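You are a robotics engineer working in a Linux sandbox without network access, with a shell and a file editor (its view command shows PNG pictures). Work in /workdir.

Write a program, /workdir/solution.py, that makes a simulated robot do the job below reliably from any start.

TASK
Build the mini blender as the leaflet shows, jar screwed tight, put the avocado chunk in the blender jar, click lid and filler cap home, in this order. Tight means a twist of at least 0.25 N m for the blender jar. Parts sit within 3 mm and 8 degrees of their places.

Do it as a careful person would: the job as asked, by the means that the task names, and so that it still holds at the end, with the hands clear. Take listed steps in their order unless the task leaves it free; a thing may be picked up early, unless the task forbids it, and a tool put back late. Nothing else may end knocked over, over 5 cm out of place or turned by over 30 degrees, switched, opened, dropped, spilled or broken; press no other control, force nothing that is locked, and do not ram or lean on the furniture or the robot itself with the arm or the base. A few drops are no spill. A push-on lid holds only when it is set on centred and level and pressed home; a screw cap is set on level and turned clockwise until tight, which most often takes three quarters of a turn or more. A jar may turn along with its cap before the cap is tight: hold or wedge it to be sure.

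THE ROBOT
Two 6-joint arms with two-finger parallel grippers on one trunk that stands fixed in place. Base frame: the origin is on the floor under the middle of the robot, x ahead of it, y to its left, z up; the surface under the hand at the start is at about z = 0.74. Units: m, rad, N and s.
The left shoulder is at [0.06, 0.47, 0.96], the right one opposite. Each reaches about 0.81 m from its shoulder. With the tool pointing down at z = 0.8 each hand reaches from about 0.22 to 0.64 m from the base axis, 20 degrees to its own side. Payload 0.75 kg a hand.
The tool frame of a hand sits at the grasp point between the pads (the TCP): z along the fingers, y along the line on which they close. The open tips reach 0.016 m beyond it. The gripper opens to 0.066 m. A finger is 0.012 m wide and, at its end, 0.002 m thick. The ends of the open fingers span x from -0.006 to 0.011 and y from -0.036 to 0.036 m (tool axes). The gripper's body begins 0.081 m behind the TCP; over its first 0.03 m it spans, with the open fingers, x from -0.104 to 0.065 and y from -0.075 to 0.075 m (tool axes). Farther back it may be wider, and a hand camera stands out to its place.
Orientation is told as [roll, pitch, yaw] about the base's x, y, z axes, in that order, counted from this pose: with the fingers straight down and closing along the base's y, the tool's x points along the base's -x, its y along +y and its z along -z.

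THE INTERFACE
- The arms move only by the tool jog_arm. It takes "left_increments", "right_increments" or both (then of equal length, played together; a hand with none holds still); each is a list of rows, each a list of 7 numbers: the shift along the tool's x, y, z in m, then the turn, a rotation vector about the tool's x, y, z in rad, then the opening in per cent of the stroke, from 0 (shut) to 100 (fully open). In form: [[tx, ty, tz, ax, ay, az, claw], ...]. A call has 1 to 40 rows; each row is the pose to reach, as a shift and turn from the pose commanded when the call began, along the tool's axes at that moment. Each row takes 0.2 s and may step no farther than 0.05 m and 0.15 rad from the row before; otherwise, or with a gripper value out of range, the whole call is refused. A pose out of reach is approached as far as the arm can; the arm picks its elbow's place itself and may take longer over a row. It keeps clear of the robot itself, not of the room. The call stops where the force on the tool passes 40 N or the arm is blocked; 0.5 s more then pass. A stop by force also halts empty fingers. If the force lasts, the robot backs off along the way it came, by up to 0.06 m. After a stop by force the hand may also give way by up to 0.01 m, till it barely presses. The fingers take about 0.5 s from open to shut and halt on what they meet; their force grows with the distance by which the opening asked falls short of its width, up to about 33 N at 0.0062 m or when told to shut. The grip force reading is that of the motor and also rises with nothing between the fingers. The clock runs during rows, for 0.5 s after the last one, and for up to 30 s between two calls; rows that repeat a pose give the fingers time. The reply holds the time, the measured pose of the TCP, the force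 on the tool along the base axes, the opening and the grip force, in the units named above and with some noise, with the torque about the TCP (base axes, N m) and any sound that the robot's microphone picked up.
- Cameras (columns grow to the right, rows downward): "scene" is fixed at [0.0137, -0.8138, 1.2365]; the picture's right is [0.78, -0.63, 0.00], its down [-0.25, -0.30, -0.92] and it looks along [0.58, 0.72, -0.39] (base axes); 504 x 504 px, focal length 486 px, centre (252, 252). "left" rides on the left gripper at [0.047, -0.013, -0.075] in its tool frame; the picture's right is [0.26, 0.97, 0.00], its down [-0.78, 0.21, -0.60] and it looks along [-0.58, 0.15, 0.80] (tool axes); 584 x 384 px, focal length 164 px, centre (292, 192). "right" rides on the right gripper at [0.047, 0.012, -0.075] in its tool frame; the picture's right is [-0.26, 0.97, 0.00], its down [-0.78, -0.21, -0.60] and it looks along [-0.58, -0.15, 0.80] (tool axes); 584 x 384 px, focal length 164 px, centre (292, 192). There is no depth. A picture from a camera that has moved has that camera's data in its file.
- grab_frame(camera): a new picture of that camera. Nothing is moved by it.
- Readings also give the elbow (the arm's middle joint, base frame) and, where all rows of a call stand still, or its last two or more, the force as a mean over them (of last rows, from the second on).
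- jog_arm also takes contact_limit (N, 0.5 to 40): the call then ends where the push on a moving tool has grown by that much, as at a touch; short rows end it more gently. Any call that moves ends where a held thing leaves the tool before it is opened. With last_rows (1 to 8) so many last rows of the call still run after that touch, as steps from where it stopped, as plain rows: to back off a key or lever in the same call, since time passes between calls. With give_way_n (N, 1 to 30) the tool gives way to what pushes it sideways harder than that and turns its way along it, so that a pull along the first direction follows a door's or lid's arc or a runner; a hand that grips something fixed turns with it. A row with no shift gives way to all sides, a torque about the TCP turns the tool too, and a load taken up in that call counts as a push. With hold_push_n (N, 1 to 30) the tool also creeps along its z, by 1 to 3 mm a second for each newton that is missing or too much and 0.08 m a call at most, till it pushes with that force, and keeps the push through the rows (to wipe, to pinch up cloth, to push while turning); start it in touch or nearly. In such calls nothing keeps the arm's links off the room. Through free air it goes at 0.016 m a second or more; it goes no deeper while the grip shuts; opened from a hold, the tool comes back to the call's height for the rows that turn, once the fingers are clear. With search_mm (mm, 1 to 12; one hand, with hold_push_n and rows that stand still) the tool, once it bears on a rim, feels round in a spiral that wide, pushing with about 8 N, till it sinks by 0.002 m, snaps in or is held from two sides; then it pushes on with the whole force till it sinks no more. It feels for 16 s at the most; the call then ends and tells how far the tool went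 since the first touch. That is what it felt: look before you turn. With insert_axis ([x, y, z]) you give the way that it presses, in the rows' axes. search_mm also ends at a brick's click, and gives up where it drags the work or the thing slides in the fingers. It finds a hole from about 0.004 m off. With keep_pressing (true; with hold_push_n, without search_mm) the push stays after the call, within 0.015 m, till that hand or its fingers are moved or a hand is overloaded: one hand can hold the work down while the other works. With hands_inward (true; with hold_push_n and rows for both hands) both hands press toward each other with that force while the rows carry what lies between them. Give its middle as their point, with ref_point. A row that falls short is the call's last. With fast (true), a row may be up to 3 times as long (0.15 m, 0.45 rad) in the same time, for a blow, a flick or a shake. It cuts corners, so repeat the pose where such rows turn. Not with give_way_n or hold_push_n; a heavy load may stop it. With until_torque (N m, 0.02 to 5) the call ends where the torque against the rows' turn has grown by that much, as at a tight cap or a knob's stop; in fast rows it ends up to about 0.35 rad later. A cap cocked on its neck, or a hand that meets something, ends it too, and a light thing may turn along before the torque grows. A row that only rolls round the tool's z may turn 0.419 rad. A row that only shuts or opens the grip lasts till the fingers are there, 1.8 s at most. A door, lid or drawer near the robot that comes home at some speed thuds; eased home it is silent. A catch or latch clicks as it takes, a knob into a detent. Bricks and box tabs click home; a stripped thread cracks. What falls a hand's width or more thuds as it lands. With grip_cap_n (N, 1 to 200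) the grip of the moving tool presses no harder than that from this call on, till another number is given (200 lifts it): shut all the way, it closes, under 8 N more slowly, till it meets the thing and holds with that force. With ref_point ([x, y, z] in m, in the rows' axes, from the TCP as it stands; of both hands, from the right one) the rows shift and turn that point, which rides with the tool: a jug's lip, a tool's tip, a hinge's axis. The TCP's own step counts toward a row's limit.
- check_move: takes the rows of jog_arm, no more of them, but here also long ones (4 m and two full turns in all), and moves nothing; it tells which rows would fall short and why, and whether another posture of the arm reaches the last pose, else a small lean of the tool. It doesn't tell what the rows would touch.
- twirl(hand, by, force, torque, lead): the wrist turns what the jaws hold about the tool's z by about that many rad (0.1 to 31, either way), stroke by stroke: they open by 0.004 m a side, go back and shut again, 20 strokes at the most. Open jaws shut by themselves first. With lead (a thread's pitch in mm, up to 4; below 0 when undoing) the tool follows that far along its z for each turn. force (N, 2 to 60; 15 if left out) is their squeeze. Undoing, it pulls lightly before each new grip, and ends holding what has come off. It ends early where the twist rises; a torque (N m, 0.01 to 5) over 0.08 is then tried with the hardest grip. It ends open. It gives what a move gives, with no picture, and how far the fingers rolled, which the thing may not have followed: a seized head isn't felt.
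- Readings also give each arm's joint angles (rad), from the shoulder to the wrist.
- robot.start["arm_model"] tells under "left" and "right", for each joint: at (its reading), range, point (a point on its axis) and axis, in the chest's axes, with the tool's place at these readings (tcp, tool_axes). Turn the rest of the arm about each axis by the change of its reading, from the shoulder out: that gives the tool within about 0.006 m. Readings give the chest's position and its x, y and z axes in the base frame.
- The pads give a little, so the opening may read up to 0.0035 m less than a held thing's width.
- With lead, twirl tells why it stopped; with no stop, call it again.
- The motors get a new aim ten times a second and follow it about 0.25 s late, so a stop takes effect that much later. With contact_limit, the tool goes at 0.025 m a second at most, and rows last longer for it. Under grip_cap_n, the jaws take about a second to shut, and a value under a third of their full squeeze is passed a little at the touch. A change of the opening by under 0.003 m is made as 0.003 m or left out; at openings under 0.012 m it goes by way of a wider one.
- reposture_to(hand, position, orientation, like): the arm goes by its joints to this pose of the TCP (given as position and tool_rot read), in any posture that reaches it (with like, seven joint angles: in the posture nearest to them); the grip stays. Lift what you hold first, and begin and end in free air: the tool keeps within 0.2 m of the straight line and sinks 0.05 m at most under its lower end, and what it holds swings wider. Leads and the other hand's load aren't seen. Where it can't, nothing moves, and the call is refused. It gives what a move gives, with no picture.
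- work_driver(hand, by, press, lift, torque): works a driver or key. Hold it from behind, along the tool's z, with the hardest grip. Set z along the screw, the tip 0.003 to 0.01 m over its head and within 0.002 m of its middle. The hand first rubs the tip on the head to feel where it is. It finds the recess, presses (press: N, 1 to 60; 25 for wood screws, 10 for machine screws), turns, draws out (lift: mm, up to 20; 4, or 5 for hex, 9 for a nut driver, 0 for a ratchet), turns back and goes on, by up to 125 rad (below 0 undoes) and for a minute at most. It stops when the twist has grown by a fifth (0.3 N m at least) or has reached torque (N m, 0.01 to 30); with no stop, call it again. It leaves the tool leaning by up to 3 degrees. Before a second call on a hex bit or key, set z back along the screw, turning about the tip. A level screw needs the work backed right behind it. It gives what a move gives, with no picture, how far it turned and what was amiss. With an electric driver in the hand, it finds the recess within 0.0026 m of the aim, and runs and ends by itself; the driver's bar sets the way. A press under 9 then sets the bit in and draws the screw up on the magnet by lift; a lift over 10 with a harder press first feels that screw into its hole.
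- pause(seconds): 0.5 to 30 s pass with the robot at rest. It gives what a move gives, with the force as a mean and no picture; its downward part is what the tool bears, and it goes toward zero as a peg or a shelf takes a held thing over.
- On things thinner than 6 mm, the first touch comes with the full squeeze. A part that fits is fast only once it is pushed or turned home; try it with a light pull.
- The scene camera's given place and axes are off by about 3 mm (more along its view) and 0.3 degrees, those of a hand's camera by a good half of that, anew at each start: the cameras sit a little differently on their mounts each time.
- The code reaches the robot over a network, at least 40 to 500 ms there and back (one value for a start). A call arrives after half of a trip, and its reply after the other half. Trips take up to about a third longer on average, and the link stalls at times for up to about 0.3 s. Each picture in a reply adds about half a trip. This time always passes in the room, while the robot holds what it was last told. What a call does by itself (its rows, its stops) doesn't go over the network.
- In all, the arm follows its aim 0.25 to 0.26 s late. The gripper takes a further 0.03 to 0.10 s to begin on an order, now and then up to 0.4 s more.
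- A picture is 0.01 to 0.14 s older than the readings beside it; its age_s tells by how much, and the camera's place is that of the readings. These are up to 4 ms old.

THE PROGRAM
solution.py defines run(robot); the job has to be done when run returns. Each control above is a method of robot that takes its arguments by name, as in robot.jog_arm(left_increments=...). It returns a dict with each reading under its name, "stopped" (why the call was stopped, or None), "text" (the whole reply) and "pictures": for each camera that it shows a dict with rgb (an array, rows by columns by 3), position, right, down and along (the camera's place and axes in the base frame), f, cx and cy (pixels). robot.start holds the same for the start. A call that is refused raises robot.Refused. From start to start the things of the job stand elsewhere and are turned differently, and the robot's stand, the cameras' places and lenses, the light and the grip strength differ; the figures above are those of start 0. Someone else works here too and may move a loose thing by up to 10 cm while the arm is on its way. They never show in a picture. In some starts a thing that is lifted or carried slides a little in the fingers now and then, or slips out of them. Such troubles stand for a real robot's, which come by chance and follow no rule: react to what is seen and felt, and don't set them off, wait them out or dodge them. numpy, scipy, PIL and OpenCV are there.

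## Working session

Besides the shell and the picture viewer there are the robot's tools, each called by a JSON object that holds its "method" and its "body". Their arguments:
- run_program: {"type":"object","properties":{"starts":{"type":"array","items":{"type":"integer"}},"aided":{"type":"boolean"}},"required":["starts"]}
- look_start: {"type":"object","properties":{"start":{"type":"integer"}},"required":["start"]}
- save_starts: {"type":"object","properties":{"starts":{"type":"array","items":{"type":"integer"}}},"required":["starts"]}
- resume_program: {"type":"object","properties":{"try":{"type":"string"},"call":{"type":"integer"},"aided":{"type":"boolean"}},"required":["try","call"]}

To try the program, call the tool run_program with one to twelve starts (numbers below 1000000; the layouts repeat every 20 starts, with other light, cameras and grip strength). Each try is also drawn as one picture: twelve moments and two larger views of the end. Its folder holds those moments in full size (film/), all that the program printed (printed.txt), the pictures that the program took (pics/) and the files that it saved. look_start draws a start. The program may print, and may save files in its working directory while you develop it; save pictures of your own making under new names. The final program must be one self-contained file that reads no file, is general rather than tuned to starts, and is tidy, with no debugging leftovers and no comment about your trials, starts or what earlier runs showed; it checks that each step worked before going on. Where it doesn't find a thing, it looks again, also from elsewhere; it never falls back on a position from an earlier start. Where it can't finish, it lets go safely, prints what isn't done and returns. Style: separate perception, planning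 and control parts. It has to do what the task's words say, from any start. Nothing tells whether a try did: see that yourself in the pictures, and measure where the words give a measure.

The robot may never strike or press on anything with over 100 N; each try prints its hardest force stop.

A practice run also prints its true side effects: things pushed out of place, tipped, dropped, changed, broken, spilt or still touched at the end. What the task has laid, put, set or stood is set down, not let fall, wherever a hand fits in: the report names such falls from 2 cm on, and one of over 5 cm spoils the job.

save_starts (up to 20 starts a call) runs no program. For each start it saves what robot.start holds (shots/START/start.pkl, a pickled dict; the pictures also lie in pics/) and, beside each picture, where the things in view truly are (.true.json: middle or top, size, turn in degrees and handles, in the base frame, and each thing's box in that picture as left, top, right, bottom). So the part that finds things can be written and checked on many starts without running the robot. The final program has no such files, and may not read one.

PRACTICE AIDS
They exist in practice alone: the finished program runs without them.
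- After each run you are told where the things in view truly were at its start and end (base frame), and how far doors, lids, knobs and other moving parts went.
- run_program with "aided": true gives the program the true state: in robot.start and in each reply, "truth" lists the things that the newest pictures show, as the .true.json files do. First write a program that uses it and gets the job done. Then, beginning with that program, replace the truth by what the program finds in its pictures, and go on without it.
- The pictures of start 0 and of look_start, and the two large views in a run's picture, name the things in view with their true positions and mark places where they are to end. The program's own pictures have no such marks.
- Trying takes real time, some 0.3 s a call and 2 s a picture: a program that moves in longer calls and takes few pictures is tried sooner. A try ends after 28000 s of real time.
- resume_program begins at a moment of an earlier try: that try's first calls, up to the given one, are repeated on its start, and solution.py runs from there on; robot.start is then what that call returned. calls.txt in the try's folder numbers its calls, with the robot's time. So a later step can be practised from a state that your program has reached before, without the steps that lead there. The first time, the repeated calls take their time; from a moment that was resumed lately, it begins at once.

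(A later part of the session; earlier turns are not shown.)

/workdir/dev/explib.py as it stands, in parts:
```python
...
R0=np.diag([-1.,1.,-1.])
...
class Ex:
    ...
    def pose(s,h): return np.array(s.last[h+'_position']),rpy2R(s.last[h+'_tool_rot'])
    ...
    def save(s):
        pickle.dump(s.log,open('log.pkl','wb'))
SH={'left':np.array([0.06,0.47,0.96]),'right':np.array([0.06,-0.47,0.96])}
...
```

View /tmp/a.png

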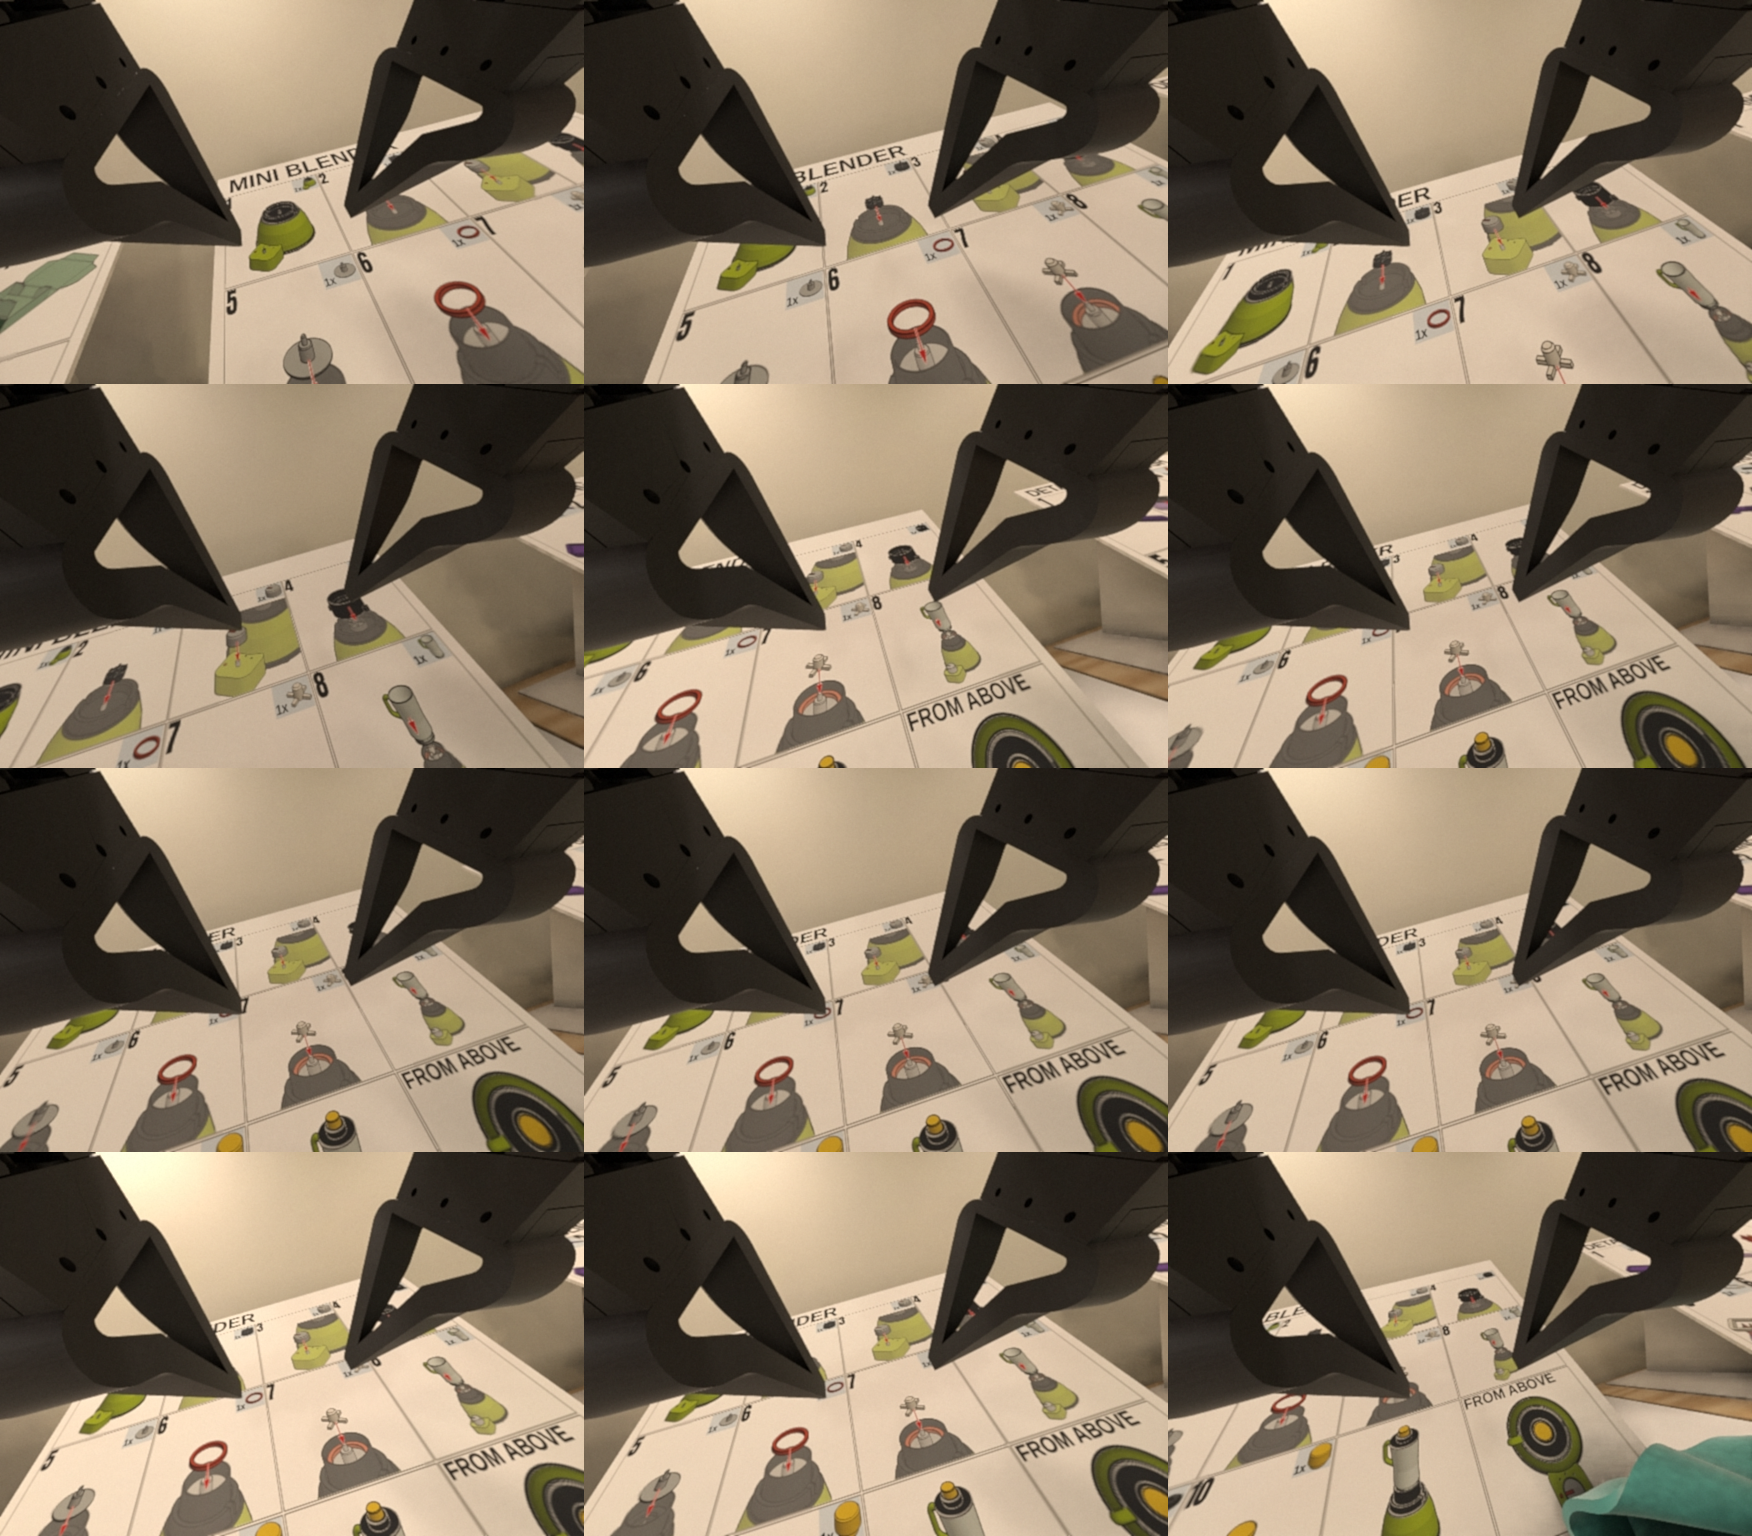

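```bash
cd /workdir; D=$(ls -d runs/* | tail -1); F=($(ls $D/pics/*.png | tail -n +4)); python3 - ${F[@]} <<'E'
import sys
from PIL import Image
F=sys.argv[1:]
L=[(11,(300,230,460,384)),(11,(170,250,310,384)),(3,(190,200,310,320)),(3,(310,190,420,300)),(2,(270,190,390,300)),(0,(230,180,330,280))]
W=Image.new('RGB',(1650,1100))
for i,(k,c) in enumerate(L): W.paste(Image.open(F[k]).rotate(180).crop(c).resize((550,550),Image.BICUBIC),((i%3)*550,(i//3)*550))
W.save('/tmp/a.png')
E
python3 - <<'E'
import pickle,numpy as np
L=pickle.load(open('/workdir/runs/004_start0/log.pkl','rb'))
print([t for t in L[2][1]['truth']][:3] if isinstance(L[2][1]['truth'],list) else L[2][1]['truth'])
print(L[2][1]['pictures']['left'].keys())
E
cat runs/004_start0/pics/002_left.json; ls runs/004_start0/pics | head -20
```

```text
[{'name': 'jar collar', 'centre': [0.45, 0.147, 0.762], 'size': [0.074, 0.059, 0.035], 'yaw': -30.0, 'tilt': 0, 'foot_top_z': [0.744, 0.78]}, {'name': 'spindle plate', 'centre': [0.545, 0.252, 0.758], 'size': [0.05, 0.05, 0.026], 'yaw': -70.0, 'tilt': 0, 'foot_top_z': [0.745, 0.772]}, {'name': 'sealing ring', 'centre': [0.537, 0.145, 0.748], 'size': [0.05, 0.05, 0.005], 'yaw': -90.0, 'tilt': 0, 'foot_top_z': [0.745, 0.75]}]
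dict_keys(['position', 'right', 'down', 'along', 'f', 'cx', 'cy', 'age_s', 'rgb'])
{"position": [0.3546, 0.1865, 1.0221], "right": [-0.2608, 0.9654, 0.0092], "down": [0.785, 0.2065, 0.5841], "along": [0.562, 0.1595, -0.8116], "f": 163.8, "cx": 292.0, "cy": 192.0, "age_s": 0.097}000_left.json
000_left.png
000_right.json
000_right.png
000_scene.json
000_scene.png
002_left.json
002_left.png
004_left.json
004_left.png
007_left.json
007_left.png
009_left.json
009_left.png
011_left.json
011_left.png
013_left.json
013_left.png
016_left.json
016_left.png
```

View /tmp/a.png

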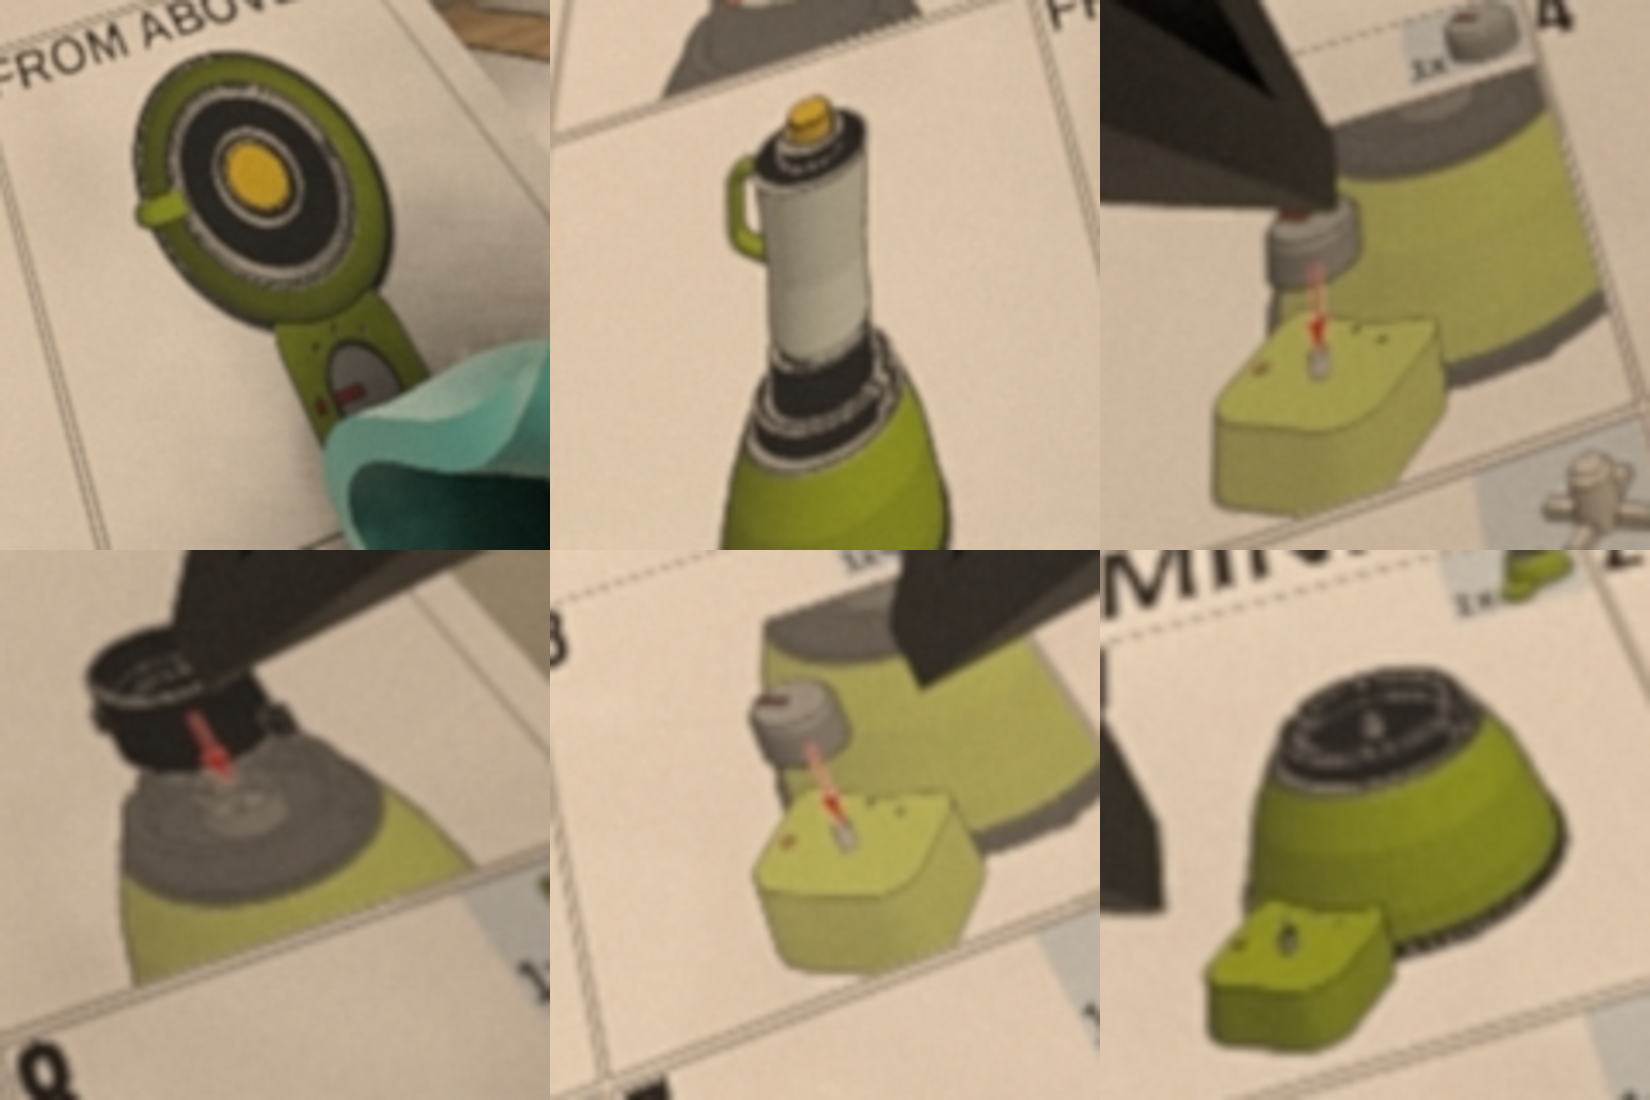

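```bash
cd /workdir; cat dev/explib.py > solution.py; cat >> solution.py <<'E'
def run(robot):
    e=Ex(robot)
    h='left'
    C=[e.pose(h)[0], np.array(R0)]
    out=[]
    def to(p,R=None,hold=0,step=0.03,tag=''):
        R=C[1] if R is None else R
        d=C[1].T@(np.array(p)-C[0]); w=Rot.from_matrix(C[1].T@R).as_rotvec()
        n=int(max(1,np.ceil(np.linalg.norm(d)/step),np.ceil(np.linalg.norm(w)/0.12)))
        rows=[list(map(float,list(d*(i+1)/n)+list(w*(i+1)/n)+[100])) for i in range(n)]
        rep=robot.jog_arm(left_increments=rows+[rows[-1]]*hold)
        C[0]=np.array(p,float); C[1]=R
        out.append((tag,C[0].copy(),C[1].copy(),rep)); e.last=rep
        print(tag,np.round(1000*(np.array(rep[h+'_position'])-C[0]),1),rep[h+'_tool_rot'],rep[h+'_joint angles'],rep[h+'_wrist_force'])
    try:
        p0=np.array([0.42,0.12,0.88])
        to(p0)
        for k in range(3): to(p0,tag='same')
        for ax in [2,0,1]:
            for d in [3,6,9,12,15,18,21,18,15,12,9,6,3,0,-3,-6,-9,-12,-15,0]:
                p=p0.copy(); p[ax]+=d/1000; to(p,tag=f'ax{ax} {d}')
    finally:
        pickle.dump(out,open('log.pkl','wb'))
E
```

```text
(no output)
```

{"method": "run_program", "body": {"starts": [0], "aided": true}}

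```text
start 0: the program ran to its end; ended at 58 s after 64 calls; force stops 0; side effects: none; picture: runs/006_start0/film.png
truly, at the start (base frame, m): jar collar middle [0.45, 0.147, 0.762], turned -30.0 degrees; spindle plate middle [0.545, 0.252, 0.758], turned -70.0 degrees; sealing ring middle [0.537, 0.145, 0.748], turned -90.0 degrees; drive coupling middle [0.37, 0.137, 0.751], turned -90.0 degrees; speed knob middle [0.456, 0.352, 0.748], turned -93.0 degrees; blunt beater middle [0.516, 0.349, 0.748], turned -112.0 degrees; blender jar middle [0.491, -0.255, 0.799], turned -91.0 degrees; avocado chunk middle [0.357, -0.167, 0.757], turned 114.0 degrees; blender jar top [0.491, -0.27, 0.759], turned 89.0 degrees; jar lid middle [0.396, -0.274, 0.755], turned -91.0 degrees; filler cap middle [0.316, -0.283, 0.754], turned -91.0 degrees; pink drying tray middle [0.416, -0.224, 0.746], turned -91.0 degrees; blue drying tray middle [0.455, 0.197, 0.747], turned -90.0 degrees; mini blender base middle [0.495, -0.028, 0.782], turned -90.0 degrees; yellow t-shirt middle [0.671, 0.233, 0.772], its own corners (two of the hem, then the upper outer ends) [[0.751, 0.237, 0.741], [0.679, 0.229, 0.741], [0.623, 0.331, 0.741], [0.727, 0.156, 0.741]], the middle of its top edge [0.588, 0.256, 0.746], 21% lying open
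truly, at the end (base frame, m): jar collar middle [0.45, 0.147, 0.762], turned -30.0 degrees; spindle plate middle [0.545, 0.252, 0.758], turned -70.0 degrees; sealing ring middle [0.537, 0.145, 0.748], turned -90.0 degrees; drive coupling middle [0.37, 0.137, 0.751], turned -90.0 degrees; speed knob middle [0.456, 0.352, 0.748], turned -93.0 degrees; blunt beater middle [0.516, 0.349, 0.748], turned -112.0 degrees; blender jar middle [0.491, -0.255, 0.799], turned -91.0 degrees; avocado chunk middle [0.357, -0.167, 0.757], turned 114.0 degrees; blender jar top [0.491, -0.27, 0.759], turned 89.0 degrees; jar lid middle [0.396, -0.274, 0.755], turned -91.0 degrees; filler cap middle [0.316, -0.283, 0.754], turned -91.0 degrees; blue drying tray middle [0.455, 0.197, 0.747], turned -90.0 degrees; mini blender base middle [0.495, -0.028, 0.782], turned -90.0 degrees; pink drying tray middle [0.416, -0.224, 0.746], turned -91.0 degrees; yellow t-shirt middle [0.671, 0.233, 0.772], its own corners (two of the hem, then the upper outer ends) [[0.751, 0.237, 0.741], [0.679, 0.229, 0.741], [0.623, 0.331, 0.741], [0.727, 0.156, 0.741]], the middle of its top edge [0.588, 0.256, 0.746], 21% lying open
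35, 0.002, 1.25, 0.78] [3.2, -3.9, -0.9]
ax0 -15 [-1.   2.  -8.1] [0.023, 0.023, -0.006] [0.791, 0.585, 0.0, 1.347, 0.002, 1.243, 0.784] [4.2, -3.7, -1.0]
ax0 0 [-2.9  1.8  1.8] [0.007, 0.009, -0.002] [0.773, 0.592, 0.0, 1.3, 0.002, 1.264, 0.77] [-2.9, 2.9, -0.6]
ax1 3 [-1.6 -1.1  1.5] [0.007, 0.009, -0.004] [0.77, 0.593, 0.0, 1.297, 0.002, 1.264, 0.766] [1.7, -1.2, 0.6]
ax1 6 [-2.3 -0.4 -2.1] [0.014, 0.016, -0.004] [0.766, 0.593, 0.0, 1.311, 0.002, 1.26, 0.761] [2.4, -2.2, -0.2]
ax1 9 [-2.1 -0.3 -5.4] [0.018, 0.019, -0.003] [0.761, 0.593, 0.0, 1.321, 0.002, 1.253, 0.756] [3.4, -2.8, -0.4]
ax1 12 [-2.4  0.1 -8.2] [0.021, 0.023, -0.003] [0.757, 0.593, 0.0, 1.332, 0.002, 1.248, 0.75] [3.8, -3.9, -0.8]
ax1 15 [-2.7  0.1 -8.4] [0.021, 0.024, -0.005] [0.752, 0.586, 0.0, 1.346, 0.002, 1.243, 0.747] [3.6, -4.9, -0.4]
ax1 18 [-2.5 -0.1 -8.4] [0.021, 0.024, -0.003] [0.749, 0.579, 0.0, 1.356, 0.002, 1.239, 0.742] [4.5, -3.3, 0.0]
ax1 21 [-2.1 -0.8 -8.4] [0.021, 0.024, -0.003] [0.744, 0.576, 0.0, 1.363, 0.002, 1.236, 0.738] [3.5, -3.4, -0.9]
ax1 18 [-2.   2.3 -8.3] [0.021, 0.024, -0.003] [0.744, 0.576, 0.0, 1.363, 0.002, 1.236, 0.738] [2.5, -1.7, -0.5]
ax1 15 [-2.8  3.2 -7.6] [0.019, 0.023, -0.005] [0.749, 0.576, 0.0, 1.36, 0.002, 1.236, 0.742] [-1.1, 0.7, -1.2]
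ax1 12 [-2.5  2.4 -4.2] [0.014, 0.016, -0.005] [0.754, 0.576, 0.0, 1.349, 0.002, 1.239, 0.747] [-2.2, 1.2, -0.5]
ax1 9 [-2.2  2.9 -1. ] [0.01, 0.014, -0.005] [0.757, 0.576, 0.0, 1.337, 0.002, 1.246, 0.75] [-2.5, 3.3, 0.4]
ax1 6 [-2.3  2.3  1.8] [0.007, 0.009, -0.005] [0.761, 0.578, 0.0, 1.325, 0.002, 1.253, 0.756] [-3.7, 3.3, 0.2]
ax1 3 [-0.8  2.7  1.8] [0.009, 0.009, -0.004] [0.764, 0.586, 0.0, 1.309, 0.002, 1.26, 0.759] [-3.1, 2.4, -0.3]
ax1 0 [-1.3  2.8  1.6] [0.007, 0.009, -0.004] [0.77, 0.593, 0.0, 1.299, 0.002, 1.264, 0.764] [-2.3, 4.7, -0.4]
ax1 -3 [-1.5  2.   1.8] [0.007, 0.009, -0.005] [0.775, 0.6, 0.0, 1.283, 0.002, 1.271, 0.768] [-2.9, 3.7, -0.6]
ax1 -6 [-1.7  1.8  1.3] [0.009, 0.009, -0.005] [0.78, 0.609, 0.0, 1.271, 0.002, 1.274, 0.773] [-3.9, 3.1, -0.6]
ax1 -9 [-1.3  1.9  1.5] [0.009, 0.009, -0.005] [0.784, 0.616, 0.0, 1.255, 0.002, 1.281, 0.777] [-2.6, 5.4, -0.4]
ax1 -12 [-1.3  2.5  1.4] [0.009, 0.01, -0.005] [0.787, 0.623, 0.0, 1.244, 0.002, 1.288, 0.78] [-3.6, 3.1, -0.7]
ax1 -15 [-1.5  3.   1.9] [0.009, 0.009, -0.005] [0.791, 0.628, 0.0, 1.232, 0.002, 1.293, 0.784] [-2.1, 3.1, -1.1]
ax1 0 [-1.7 -0.3 -9.4] [0.024, 0.024, -0.002] [0.773, 0.627, 0.0, 1.276, 0.002, 1.274, 0.771] [3.2, -4.0, 0.3]
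```

```bash
cd /workdir; D=$(ls -d runs/* | tail -1); head -46 $D/printed.txt
```

```text
 [0.1 0.3 6.8] [0.005, 0.009, -0.001] [0.77, 0.593, 0.0, 1.278, 0.003, 1.279, 0.766] [0.7, -0.5, 1.3]
same [-0.3  0.3  5.7] [0.003, 0.007, -0.001] [0.77, 0.593, 0.0, 1.283, 0.003, 1.274, 0.766] [1.1, -1.4, 0.7]
same [-0.4  0.3  5.5] [0.005, 0.007, -0.001] [0.77, 0.593, 0.0, 1.283, 0.002, 1.274, 0.766] [1.0, -1.1, 0.5]
same [-0.4  0.4  5.3] [0.005, 0.007, -0.001] [0.77, 0.593, 0.0, 1.283, 0.002, 1.274, 0.766] [0.6, -1.1, 1.3]
ax2 3 [-0.8  0.7  2.2] [0.007, 0.009, -0.002] [0.77, 0.593, 0.0, 1.283, 0.002, 1.276, 0.766] [-1.1, 2.4, -0.1]
ax2 6 [-1.7  2.  -1. ] [0.011, 0.014, -0.002] [0.77, 0.595, 0.0, 1.283, 0.002, 1.283, 0.766] [-1.8, 1.5, -0.7]
ax2 9 [-1.8  2.  -2.3] [0.014, 0.017, -0.002] [0.77, 0.595, 0.0, 1.276, 0.002, 1.293, 0.766] [-1.5, 2.6, -1.1]
ax2 12 [-2.   2.3 -4.2] [0.016, 0.019, -0.002] [0.77, 0.595, 0.0, 1.274, 0.002, 1.3, 0.766] [-2.6, 1.3, -1.2]
ax2 15 [-2.3  2.3 -6.5] [0.017, 0.021, -0.002] [0.77, 0.593, 0.0, 1.271, 0.002, 1.306, 0.766] [-0.5, 1.2, -1.2]
ax2 18 [-2.3  2.6 -7.9] [0.019, 0.023, -0.002] [0.77, 0.593, 0.0, 1.265, 0.002, 1.312, 0.766] [-1.4, 1.8, -1.2]
ax2 21 [-2.7  2.5 -9.4] [0.023, 0.026, -0.002] [0.77, 0.593, 0.0, 1.26, 0.002, 1.321, 0.766] [-0.5, 0.7, -1.2]
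ax2 18 [-2.4  2.2 -6.1] [0.021, 0.024, -0.002] [0.77, 0.593, 0.0, 1.26, 0.002, 1.319, 0.766] [0.2, -0.8, -1.1]
ax2 15 [-1.  1. -3.] [0.014, 0.017, -0.002] [0.77, 0.593, 0.0, 1.26, 0.002, 1.311, 0.766] [2.3, -2.7, 0.3]
ax2 12 [-0.4  0.5 -1. ] [0.011, 0.014, -0.002] [0.77, 0.593, 0.0, 1.264, 0.002, 1.302, 0.766] [2.7, -2.5, -0.1]
ax2 9 [ 0.1 -0.1  2.1] [0.007, 0.009, -0.002] [0.77, 0.593, 0.0, 1.264, 0.002, 1.297, 0.766] [1.0, -1.4, 0.6]
ax2 6 [-0.6  0.6  2.1] [0.009, 0.011, -0.002] [0.771, 0.593, 0.0, 1.274, 0.002, 1.288, 0.766] [0.9, -1.5, 0.9]
ax2 3 [-0.1  0.1  4.6] [0.005, 0.007, -0.002] [0.771, 0.593, 0.0, 1.276, 0.002, 1.283, 0.766] [1.9, -0.8, 0.8]
ax2 0 [ 0.3 -0.2  6.4] [0.002, 0.005, -0.002] [0.771, 0.593, 0.0, 1.279, 0.002, 1.274, 0.766] [1.1, -0.9, 1.1]
ax2 -3 [ 0.2 -0.2  6.3] [0.002, 0.003, -0.002] [0.771, 0.597, 0.0, 1.286, 0.002, 1.265, 0.766] [0.5, -0.5, 1.7]
ax2 -6 [ 0.5 -0.5  6.9] [0.002, 0.003, -0.002] [0.771, 0.6, 0.0, 1.286, 0.002, 1.258, 0.766] [-0.1, -0.3, 1.2]
ax2 -9 [ 0.3 -0.1  6.6] [0.002, 0.003, -0.002] [0.771, 0.602, 0.0, 1.295, 0.002, 1.25, 0.766] [0.8, 0.3, 0.5]
ax2 -12 [ 0.8 -0.7  6.5] [0.002, 0.003, -0.002] [0.771, 0.607, 0.0, 1.295, 0.002, 1.241, 0.766] [-0.5, -0.1, 1.0]
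ax2 -15 [ 0.5 -0.3  7. ] [0.002, 0.003, -0.002] [0.771, 0.611, 0.0, 1.3, 0.002, 1.236, 0.766] [-0.6, 0.2, 1.2]
ax2 0 [-2.4  2.4 -7. ] [0.019, 0.023, -0.002] [0.771, 0.613, 0.0, 1.293, 0.002, 1.267, 0.766] [-0.5, 0.9, -1.0]
ax0 3 [-3.7  1.1 -4.1] [0.016, 0.017, -0.004] [0.77, 0.613, 0.0, 1.283, 0.002, 1.271, 0.764] [-2.1, 1.4, -1.6]
ax0 6 [-3.1  2.  -1.6] [0.012, 0.014, -0.003] [0.764, 0.613, 0.0, 1.272, 0.002, 1.276, 0.759] [-3.0, 2.7, -0.7]
ax0 9 [-2.8  0.9  2.1] [0.007, 0.009, -0.004] [0.761, 0.614, 0.0, 1.257, 0.002, 1.283, 0.756] [-3.2, 2.9, -0.6]
ax0 12 [-2.8  0.9  2.7] [0.007, 0.01, -0.004] [0.756, 0.623, 0.0, 1.239, 0.002, 1.292, 0.75] [-3.7, 2.9, -0.5]
ax0 15 [-3.2  0.1  1.9] [0.007, 0.01, -0.005] [0.754, 0.632, 0.0, 1.227, 0.002, 1.295, 0.749] [-3.4, 4.0, -0.9]
ax0 18 [-3.4  0.7  2.1] [0.007, 0.01, -0.004] [0.75, 0.639, 0.0, 1.215, 0.002, 1.302, 0.745] [-2.3, 3.8, -0.4]
ax0 21 [-3.1  0.4  1.6] [0.007, 0.009, -0.004] [0.745, 0.648, 0.0, 1.199, 0.002, 1.307, 0.74] [-3.7, 4.2, 0.1]
ax0 18 [-0.1  0.4  1.7] [0.007, 0.009, -0.004] [0.745, 0.648, 0.0, 1.199, 0.002, 1.307, 0.74] [-1.2, 1.4, 0.0]
ax0 15 [ 0.6  1.2 -1.6] [0.012, 0.014, -0.005] [0.747, 0.648, 0.0, 1.21, 0.002, 1.302, 0.742] [1.8, -2.4, 0.1]
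ax0 12 [-0.1  0.3 -4.8] [0.016, 0.017, -0.005] [0.754, 0.648, 0.0, 1.222, 0.002, 1.297, 0.747] [2.5, -3.1, -0.3]
ax0 9 [-0.9  1.  -8.6] [0.021, 0.025, -0.005] [0.757, 0.648, 0.0, 1.237, 0.002, 1.29, 0.752] [3.3, -3.8, -0.8]
ax0 6 [-1.5  1.9 -9.8] [0.023, 0.026, -0.004] [0.763, 0.639, 0.0, 1.257, 0.002, 1.281, 0.756] [4.1, -3.6, -1.0]
ax0 3 [-1.1  2.2 -9.1] [0.023, 0.025, -0.004] [0.764, 0.63, 0.0, 1.269, 0.002, 1.276, 0.761] [4.3, -5.2, -0.4]
ax0 0 [-0.2  1.6 -8.7] [0.023, 0.025, -0.004] [0.77, 0.625, 0.0, 1.278, 0.002, 1.274, 0.764] [4.2, -4.8, -0.7]
ax0 -3 [-0.4  1.8 -8.2] [0.023, 0.025, -0.004] [0.773, 0.616, 0.0, 1.292, 0.002, 1.267, 0.768] [4.7, -3.8, -0.4]
ax0 -6 [-0.5  2.  -8. ] [0.023, 0.025, -0.006] [0.777, 0.607, 0.0, 1.306, 0.002, 1.264, 0.771] [4.4, -5.1, -0.7]
ax0 -9 [-0.6  2.  -8.3] [0.023, 0.025, -0.006] [0.782, 0.6, 0.0, 1.319, 0.002, 1.257, 0.775] [3.7, -4.0, 0.3]
ax0 -12 [-1.1  2.4 -7.6] [0.023, 0.025, -0.006] [0.785, 0.59, 0.0, 1.335, 0.002, 1.25, 0.78] [3.2, -3.9, -0.9]
ax0 -15 [-1.   2.  -8.1] [0.023, 0.023, -0.006] [0.791, 0.585, 0.0, 1.347, 0.002, 1.243, 0.784] [4.2, -3.7, -1.0]
ax0 0 [-2.9  1.8  1.8] [0.007, 0.009, -0.002] [0.773, 0.592, 0.0, 1.3, 0.002, 1.264, 0.77] [-2.9, 2.9, -0.6]
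ax1 3 [-1.6 -1.1  1.5] [0.007, 0.009, -0.004] [0.77, 0.593, 0.0, 1.297, 0.002, 1.264, 0.766] [1.7, -1.2, 0.6]
ax1 6 [-2.3 -0.4 -2.1] [0.014, 0.016, -0.004] [0.766, 0.593, 0.0, 1.311, 0.002, 1.26, 0.761] [2.4, -2.2, -0.2]
```

```bash
cd /workdir; cat > dev/kin.py <<'E'
import numpy as np
from scipy.spatial.transform import Rotation as Rot
R0=np.diag([-1.,1.,-1.])
def rpy2R(r): return Rot.from_euler('xyz',r).as_matrix()@R0
def rv(w): return Rot.from_rotvec(w).as_matrix()
def lg(R): return Rot.from_matrix(R).as_rotvec()
J6=[0,1,3,4,5,6]
class Kin:
    def __init__(s,start,h):
        m=start['arm_model'][h]
        s.at=np.array(m['at'])[J6]; s.pt=np.array(m['point'])[J6]+[0,0,0.96]; s.ax=np.array(m['axis'])[J6]; s.ax/=np.linalg.norm(s.ax,axis=1)[:,None]
        s.tcp=np.array(m['tcp'])+[0,0,0.96]; s.R=Rot.from_matrix(np.array(m['tool_axes']).T).as_matrix()
    def fk(s,q,full=False):
        R=np.eye(3);t=np.zeros(3);A=[];P=[]
        for i in range(6):
            A.append(R@s.ax[i]);P.append(R@s.pt[i]+t)
            Ri=rv(s.ax[i]*(q[i]-s.at[i])); t=t+R@(s.pt[i]-Ri@s.pt[i]); R=R@Ri
        p=R@s.tcp+t
        if full: return p,R@s.R,np.array(A),np.array(P)
        return p,R@s.R
    def jac(s,q):
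        p,R,A,P=s.fk(q,True)
        return np.vstack([np.cross(A,p-P).T,A.T])
    def ik(s,p,R,q):
        q=np.array(q,float)
        for k in range(30):
            p1,R1=s.fk(q); e=np.r_[p-p1,lg(R@R1.T)]
            if np.abs(e).max()<1e-7:break
            J=s.jac(q); q+=np.linalg.solve(J.T@J+1e-8*np.eye(6),J.T@e)
        return q
E
python3 - <<'E'
import sys; sys.path.insert(0,'/workdir/dev')
from kin import *
import pickle
np.set_printoptions(precision=1,suppress=True,linewidth=200)
st=pickle.load(open('/workdir/shots/0/start.pkl','rb'))
K=Kin(st,'left')
L=pickle.load(open('/workdir/runs/006_start0/log.pkl','rb'))
for tag,p,R,rep in L[:46]:
    qr=np.array(rep['left_joint angles'])[J6]
    qc=K.ik(p,R,qr)
    qm=K.ik(np.array(rep['left_position']),rpy2R(rep['left_tool_rot']),qr)
    print(f'{tag:8s}',1000*(qc-qm),1000*(qr-qm),1000*(K.fk(qr)[0]-rep['left_position']))
E
```

```text
         [  1.6   1.2  21.7  -2.8 -32.8   3.4] [ 0.3 -1.7  2.3 -0.4 -2.7 -0.9] [-0.  -0.   0.2]
same     [  1.1   3.   14.7  -2.8 -24.8   2.9] [-0.3  0.1  0.3 -0.5  0.3 -1.4] [ 0.   0.3 -0.1]
same     [  0.4   2.   15.7  -1.3 -26.2   1.8] [-1.  -0.9  1.3  0.  -1.1 -2.6] [0.3 0.4 0.1]
same     [  0.5   2.1  14.9  -1.3 -25.5   1.9] [-0.8 -0.9  0.5  0.  -0.4 -2.4] [0.3 0.3 0.3]
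ax2 3    [  0.4  -1.8  10.7  -1.3 -20.3   2.8] [-1.  -1.2  0.8  0.1 -1.1 -1.6] [0.4 0.3 0.4]
ax2 6    [  1.2  -4.4   4.1  -1.9 -17.4   3.8] [-0.1  1.5 -1.3 -0.5  0.9 -0.5] [ 0.2  0.1 -0.4]
ax2 9    [  1.1  -8.6   6.8  -1.8 -20.2   3.7] [-0.3  0.6 -0.9 -0.4  0.1 -0.7] [ 0.3  0.  -0.1]
ax2 12   [  1.2 -11.4   5.1  -1.8 -18.5   3.8] [-0.2  1.1  0.2 -0.4  0.8 -0.6] [-0.1  0.3 -0.6]
ax2 15   [  1.  -14.5   2.5  -2.4 -14.9   3.9] [-0.3 -0.9 -0.4 -1.1  2.3 -0.5] [0.1 0.4 0.6]
ax2 18   [  1.4 -17.1   2.2  -2.4 -14.8   4.3] [ 0.1 -0.5 -1.7 -1.   0.2 -0.1] [ 0.4 -0.2  0.7]
ax2 21   [  0.4 -21.3   4.2  -1.6 -17.6   3.1] [-0.9 -1.7  0.5 -0.2 -1.7 -1.3] [0.6 0.1 0.7]
ax2 18   [  0.4 -17.5   9.1  -1.6 -23.4   3.1] [-0.9 -0.9  0.2 -0.2 -1.3 -1.3] [0.5 0.2 0.4]
ax2 15   [  0.7 -13.8  13.5  -1.8 -21.7   3.3] [-0.6 -0.2 -0.4 -0.4  0.5 -1.1] [0.3 0.3 0.2]
ax2 12   [  0.9 -11.4  16.4  -1.9 -22.7   3.5] [-0.5 -1.   1.5 -0.5 -1.4 -0.9] [0.2 0.3 0.1]
ax2 9    [  0.5  -6.3  18.3  -1.3 -23.3   2.9] [-0.9  0.9 -1.4  0.1  1.  -1.5] [ 0.4  0.2 -0.1]
ax2 6    [  0.5  -4.7  15.5  -1.2 -25.    2.9] [ 0.1 -0.8  1.1  0.2 -1.7 -1.5] [-0.  -0.1  0.1]
ax2 3    [  0.5  -0.4  16.7  -1.3 -24.8   2.9] [ 0.2  0.2 -0.3  0.1  1.4 -1.5] [-0.2  0.1 -0. ]
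ax2 0    [  0.9   2.5  18.   -2.1 -25.5   3.6] [ 0.6 -0.4 -0.4 -0.7 -0.3 -0.8] [ 0.  -0.3  0.3]
ax2 -3   [  0.2   3.8  15.3  -0.7 -22.7   2.4] [-0.1  1.4 -0.4  0.7  1.3 -1.9] [-0.2  0.1 -0.6]
ax2 -6   [  0.2   3.2  18.6  -0.7 -25.3   2.4] [-0.1  0.2 -1.4  0.7 -0.6 -1.9] [ 0.3 -0.4  0.3]
ax2 -9   [  0.5   4.5  15.3  -0.7 -23.3   2.7] [ 0.2 -0.2  0.2  0.7  1.2 -1.6] [-0.4  0.   0. ]
ax2 -12  [  0.4   1.9  19.6  -0.7 -25.1   2.6] [ 0.  -1.5  0.6  0.7 -1.8 -1.8] [ 0.1 -0.3  0.6]
ax2 -15  [  0.5   4.4  17.   -0.7 -24.9   2.7] [ 0.2  1.1 -0.9  0.7  1.  -1.6] [-0.2 -0.1 -0.3]
ax2 0    [  1.  -17.2   5.6  -2.4 -18.1   4. ] [ 0.7 -0.2  1.2 -1.   0.  -0.4] [-0.3  0.1 -0.3]
ax0 3    [ -3.4  -9.2   1.7  -0.3 -15.8   0.8] [-0.6  0.4  0.6  1.1  0.5 -1.4] [-0.1  0.3 -0.4]
ax0 6    [ -1.   -2.1  -2.1  -1.  -14.3   2.4] [-0.1 -0.1 -0.7  0.4  1.2 -0.7] [-0.   0.   0.3]
ax0 9    [ -2.1   3.7   0.7  -1.1 -15.8   2.3] [-0.1 -1.1  0.8  0.3  0.7  0.2] [-0.2  0.2  0.3]
ax0 12   [ -1.8   3.8   2.5  -1.8 -18.5   2.7] [-0.8  0.2 -1.4 -0.4  0.9 -1.3] [0.5 0.2 0.3]
ax0 15   [ -3.5   2.    3.   -1.7 -17.1   2. ] [-0.4 -0.5  1.2 -0.4 -0.9  1. ] [ 0.1  0.3 -0.1]
ax0 18   [ -2.9   4.3  -0.4  -1.7 -16.    1.6] [ 0.1  0.7  0.2 -0.3  0.9  0.6] [-0.2  0.2 -0.4]
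ax0 21   [ -3.1   2.7   0.6  -1.  -14.7   1.1] [-1.2 -0.  -0.2  0.5  0.6 -1. ] [0.3 0.4 0.1]
ax0 18   [  0.8  -5.3  15.4  -1.  -21.4   5.1] [-1.2  0.1 -0.   0.5  0.4 -1. ] [ 0.3  0.4 -0. ]
ax0 15   [  2.8 -13.9  19.2  -0.7 -23.7   8. ] [-1.2 -0.5  0.4  0.7 -0.6  0. ] [0.3 0.3 0.1]
ax0 12   [  0.2 -21.4  21.3   0.1 -23.3   5.3] [-0.7  0.   0.3  1.5  1.1 -1.7] [-0.2  0.3 -0.1]
ax0 9    [  0.9 -28.5  20.6  -1.8 -24.6   6.7] [-1.1  0.7  0.7 -0.4 -1.1  0.6] [ 0.4  0.5 -0.5]
ax0 6    [  1.1 -27.6  14.5  -1.2 -21.6   5.8] [ 1.   0.3  0.9  0.2 -1.1 -0.3] [-0.4 -0.4 -0.4]
ax0 3    [  1.9 -26.5  14.8  -0.6 -22.3   6.3] [-1.3  0.  -0.3  0.8 -0.9  1.1] [0.5 0.2 0.1]
ax0 0    [  2.3 -29.7  21.8  -0.7 -26.    6.8] [ 1.  -0.6  2.4  0.6 -0.9  0.4] [-0.8 -0.1 -0.3]
ax0 -3   [  2.4 -28.1  20.4  -0.9 -26.3   6.9] [-0.2 -0.5  1.9  0.5 -2.5  0.4] [-0.   0.  -0.3]
ax0 -6   [  2.5 -27.   19.1  -1.  -26.    9.1] [-0.2 -1.1  1.7  0.4  0.4  1.4] [-0.3  0.3  0.1]
ax0 -9   [  2.4 -27.1  18.   -1.1 -24.8   9.1] [ 0.4 -1.   0.8  0.2  0.   1.1] [-0.3 -0.1  0.2]
ax0 -12  [  2.4 -24.   14.8  -1.3 -24.8   9. ] [-0.9 -0.7  1.2  0.1 -1.6  1.8] [0.3 0.3 0. ]
ax0 -15  [  1.4 -24.8  14.4   0.  -22.1   7.7] [-0.2  0.5  0.3  1.4 -0.6  0. ] [-0.1 -0.1 -0.4]
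ax0 0    [ -1.    5.8  -3.9  -1.3 -13.2   1.5] [ 0.7  1.9 -1.3  0.1  1.9  1.1] [-0.4 -0.2 -0.6]
ax1 3    [ -3.3  -4.8  13.7  -1.3 -20.2   1.1] [-0.4 -0.5  0.5  0.1  0.4  1. ] [-0.   0.3  0.1]
ax1 6    [ -3.4 -12.4  14.2  -1.  -23.1   1. ] [-0.1 -0.9  2.5  0.4 -1.   0.3] [-0.4  0.3 -0.3]
```

```bash
cd /workdir; cat dev/explib.py > solution.py; cat >> solution.py <<'E'
def run(robot):
    e=Ex(robot)
    T={t['name']:t for t in robot.start['truth'] if 'centre' in t}
    rng=np.random.default_rng(1)
    rec=[]
    try:
        for h,tray,sg in [('left','blue drying tray',1),('right','pink drying tray',-1)]:
            C=[e.pose(h)[0], np.array(R0)]
            def to(p,R,claw=100):
                d=C[1].T@(np.array(p)-C[0]); w=Rot.from_matrix(C[1].T@R).as_rotvec()
                n=int(max(1,np.ceil(np.linalg.norm(d)/0.03),np.ceil(np.linalg.norm(w)/0.12)))
                rows=[list(map(float,list(d*(i+1)/n)+list(w*(i+1)/n)+[claw])) for i in range(n)]
                rep=robot.jog_arm(**{h+'_increments':rows+[rows[-1]]})
                C[0]=np.array(p,float); C[1]=R
                pic=robot.grab_frame(camera=h)
                rec.append(dict(h=h,cmd=(C[0].copy(),R.copy()),rep=rep,pic=pic['pictures'][h],claw=claw,truth=pic['truth']))
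            c=np.array(T[tray]['centre'])
            k=0
            while k<22:
                tilt=rng.choice([0,0,15,30,-10]); yaw=rng.uniform(-70,70)-sg*20; roll=rng.uniform(-10,10)
                z=rng.uniform(0.86 if h=='left' else 0.91,0.98)
                R=rpy2R(np.radians([roll,-tilt,yaw]))
                p=np.r_[c[:2]+rng.uniform(-0.06,0.06,2)+0.05*np.array([np.cos(np.radians(yaw)),np.sin(np.radians(yaw))]),z]
                if np.linalg.norm(p-0.2*R[:,2]-SH[h])>0.57: continue
                to(p,R,claw=[100,100,80,60,40,20,0][k%7]); k+=1
            to([0.25,sg*0.42,1.0],R0)
    finally:
        pickle.dump((robot.start,rec),open('log.pkl','wb'))
E
```

```text
(no output)
```

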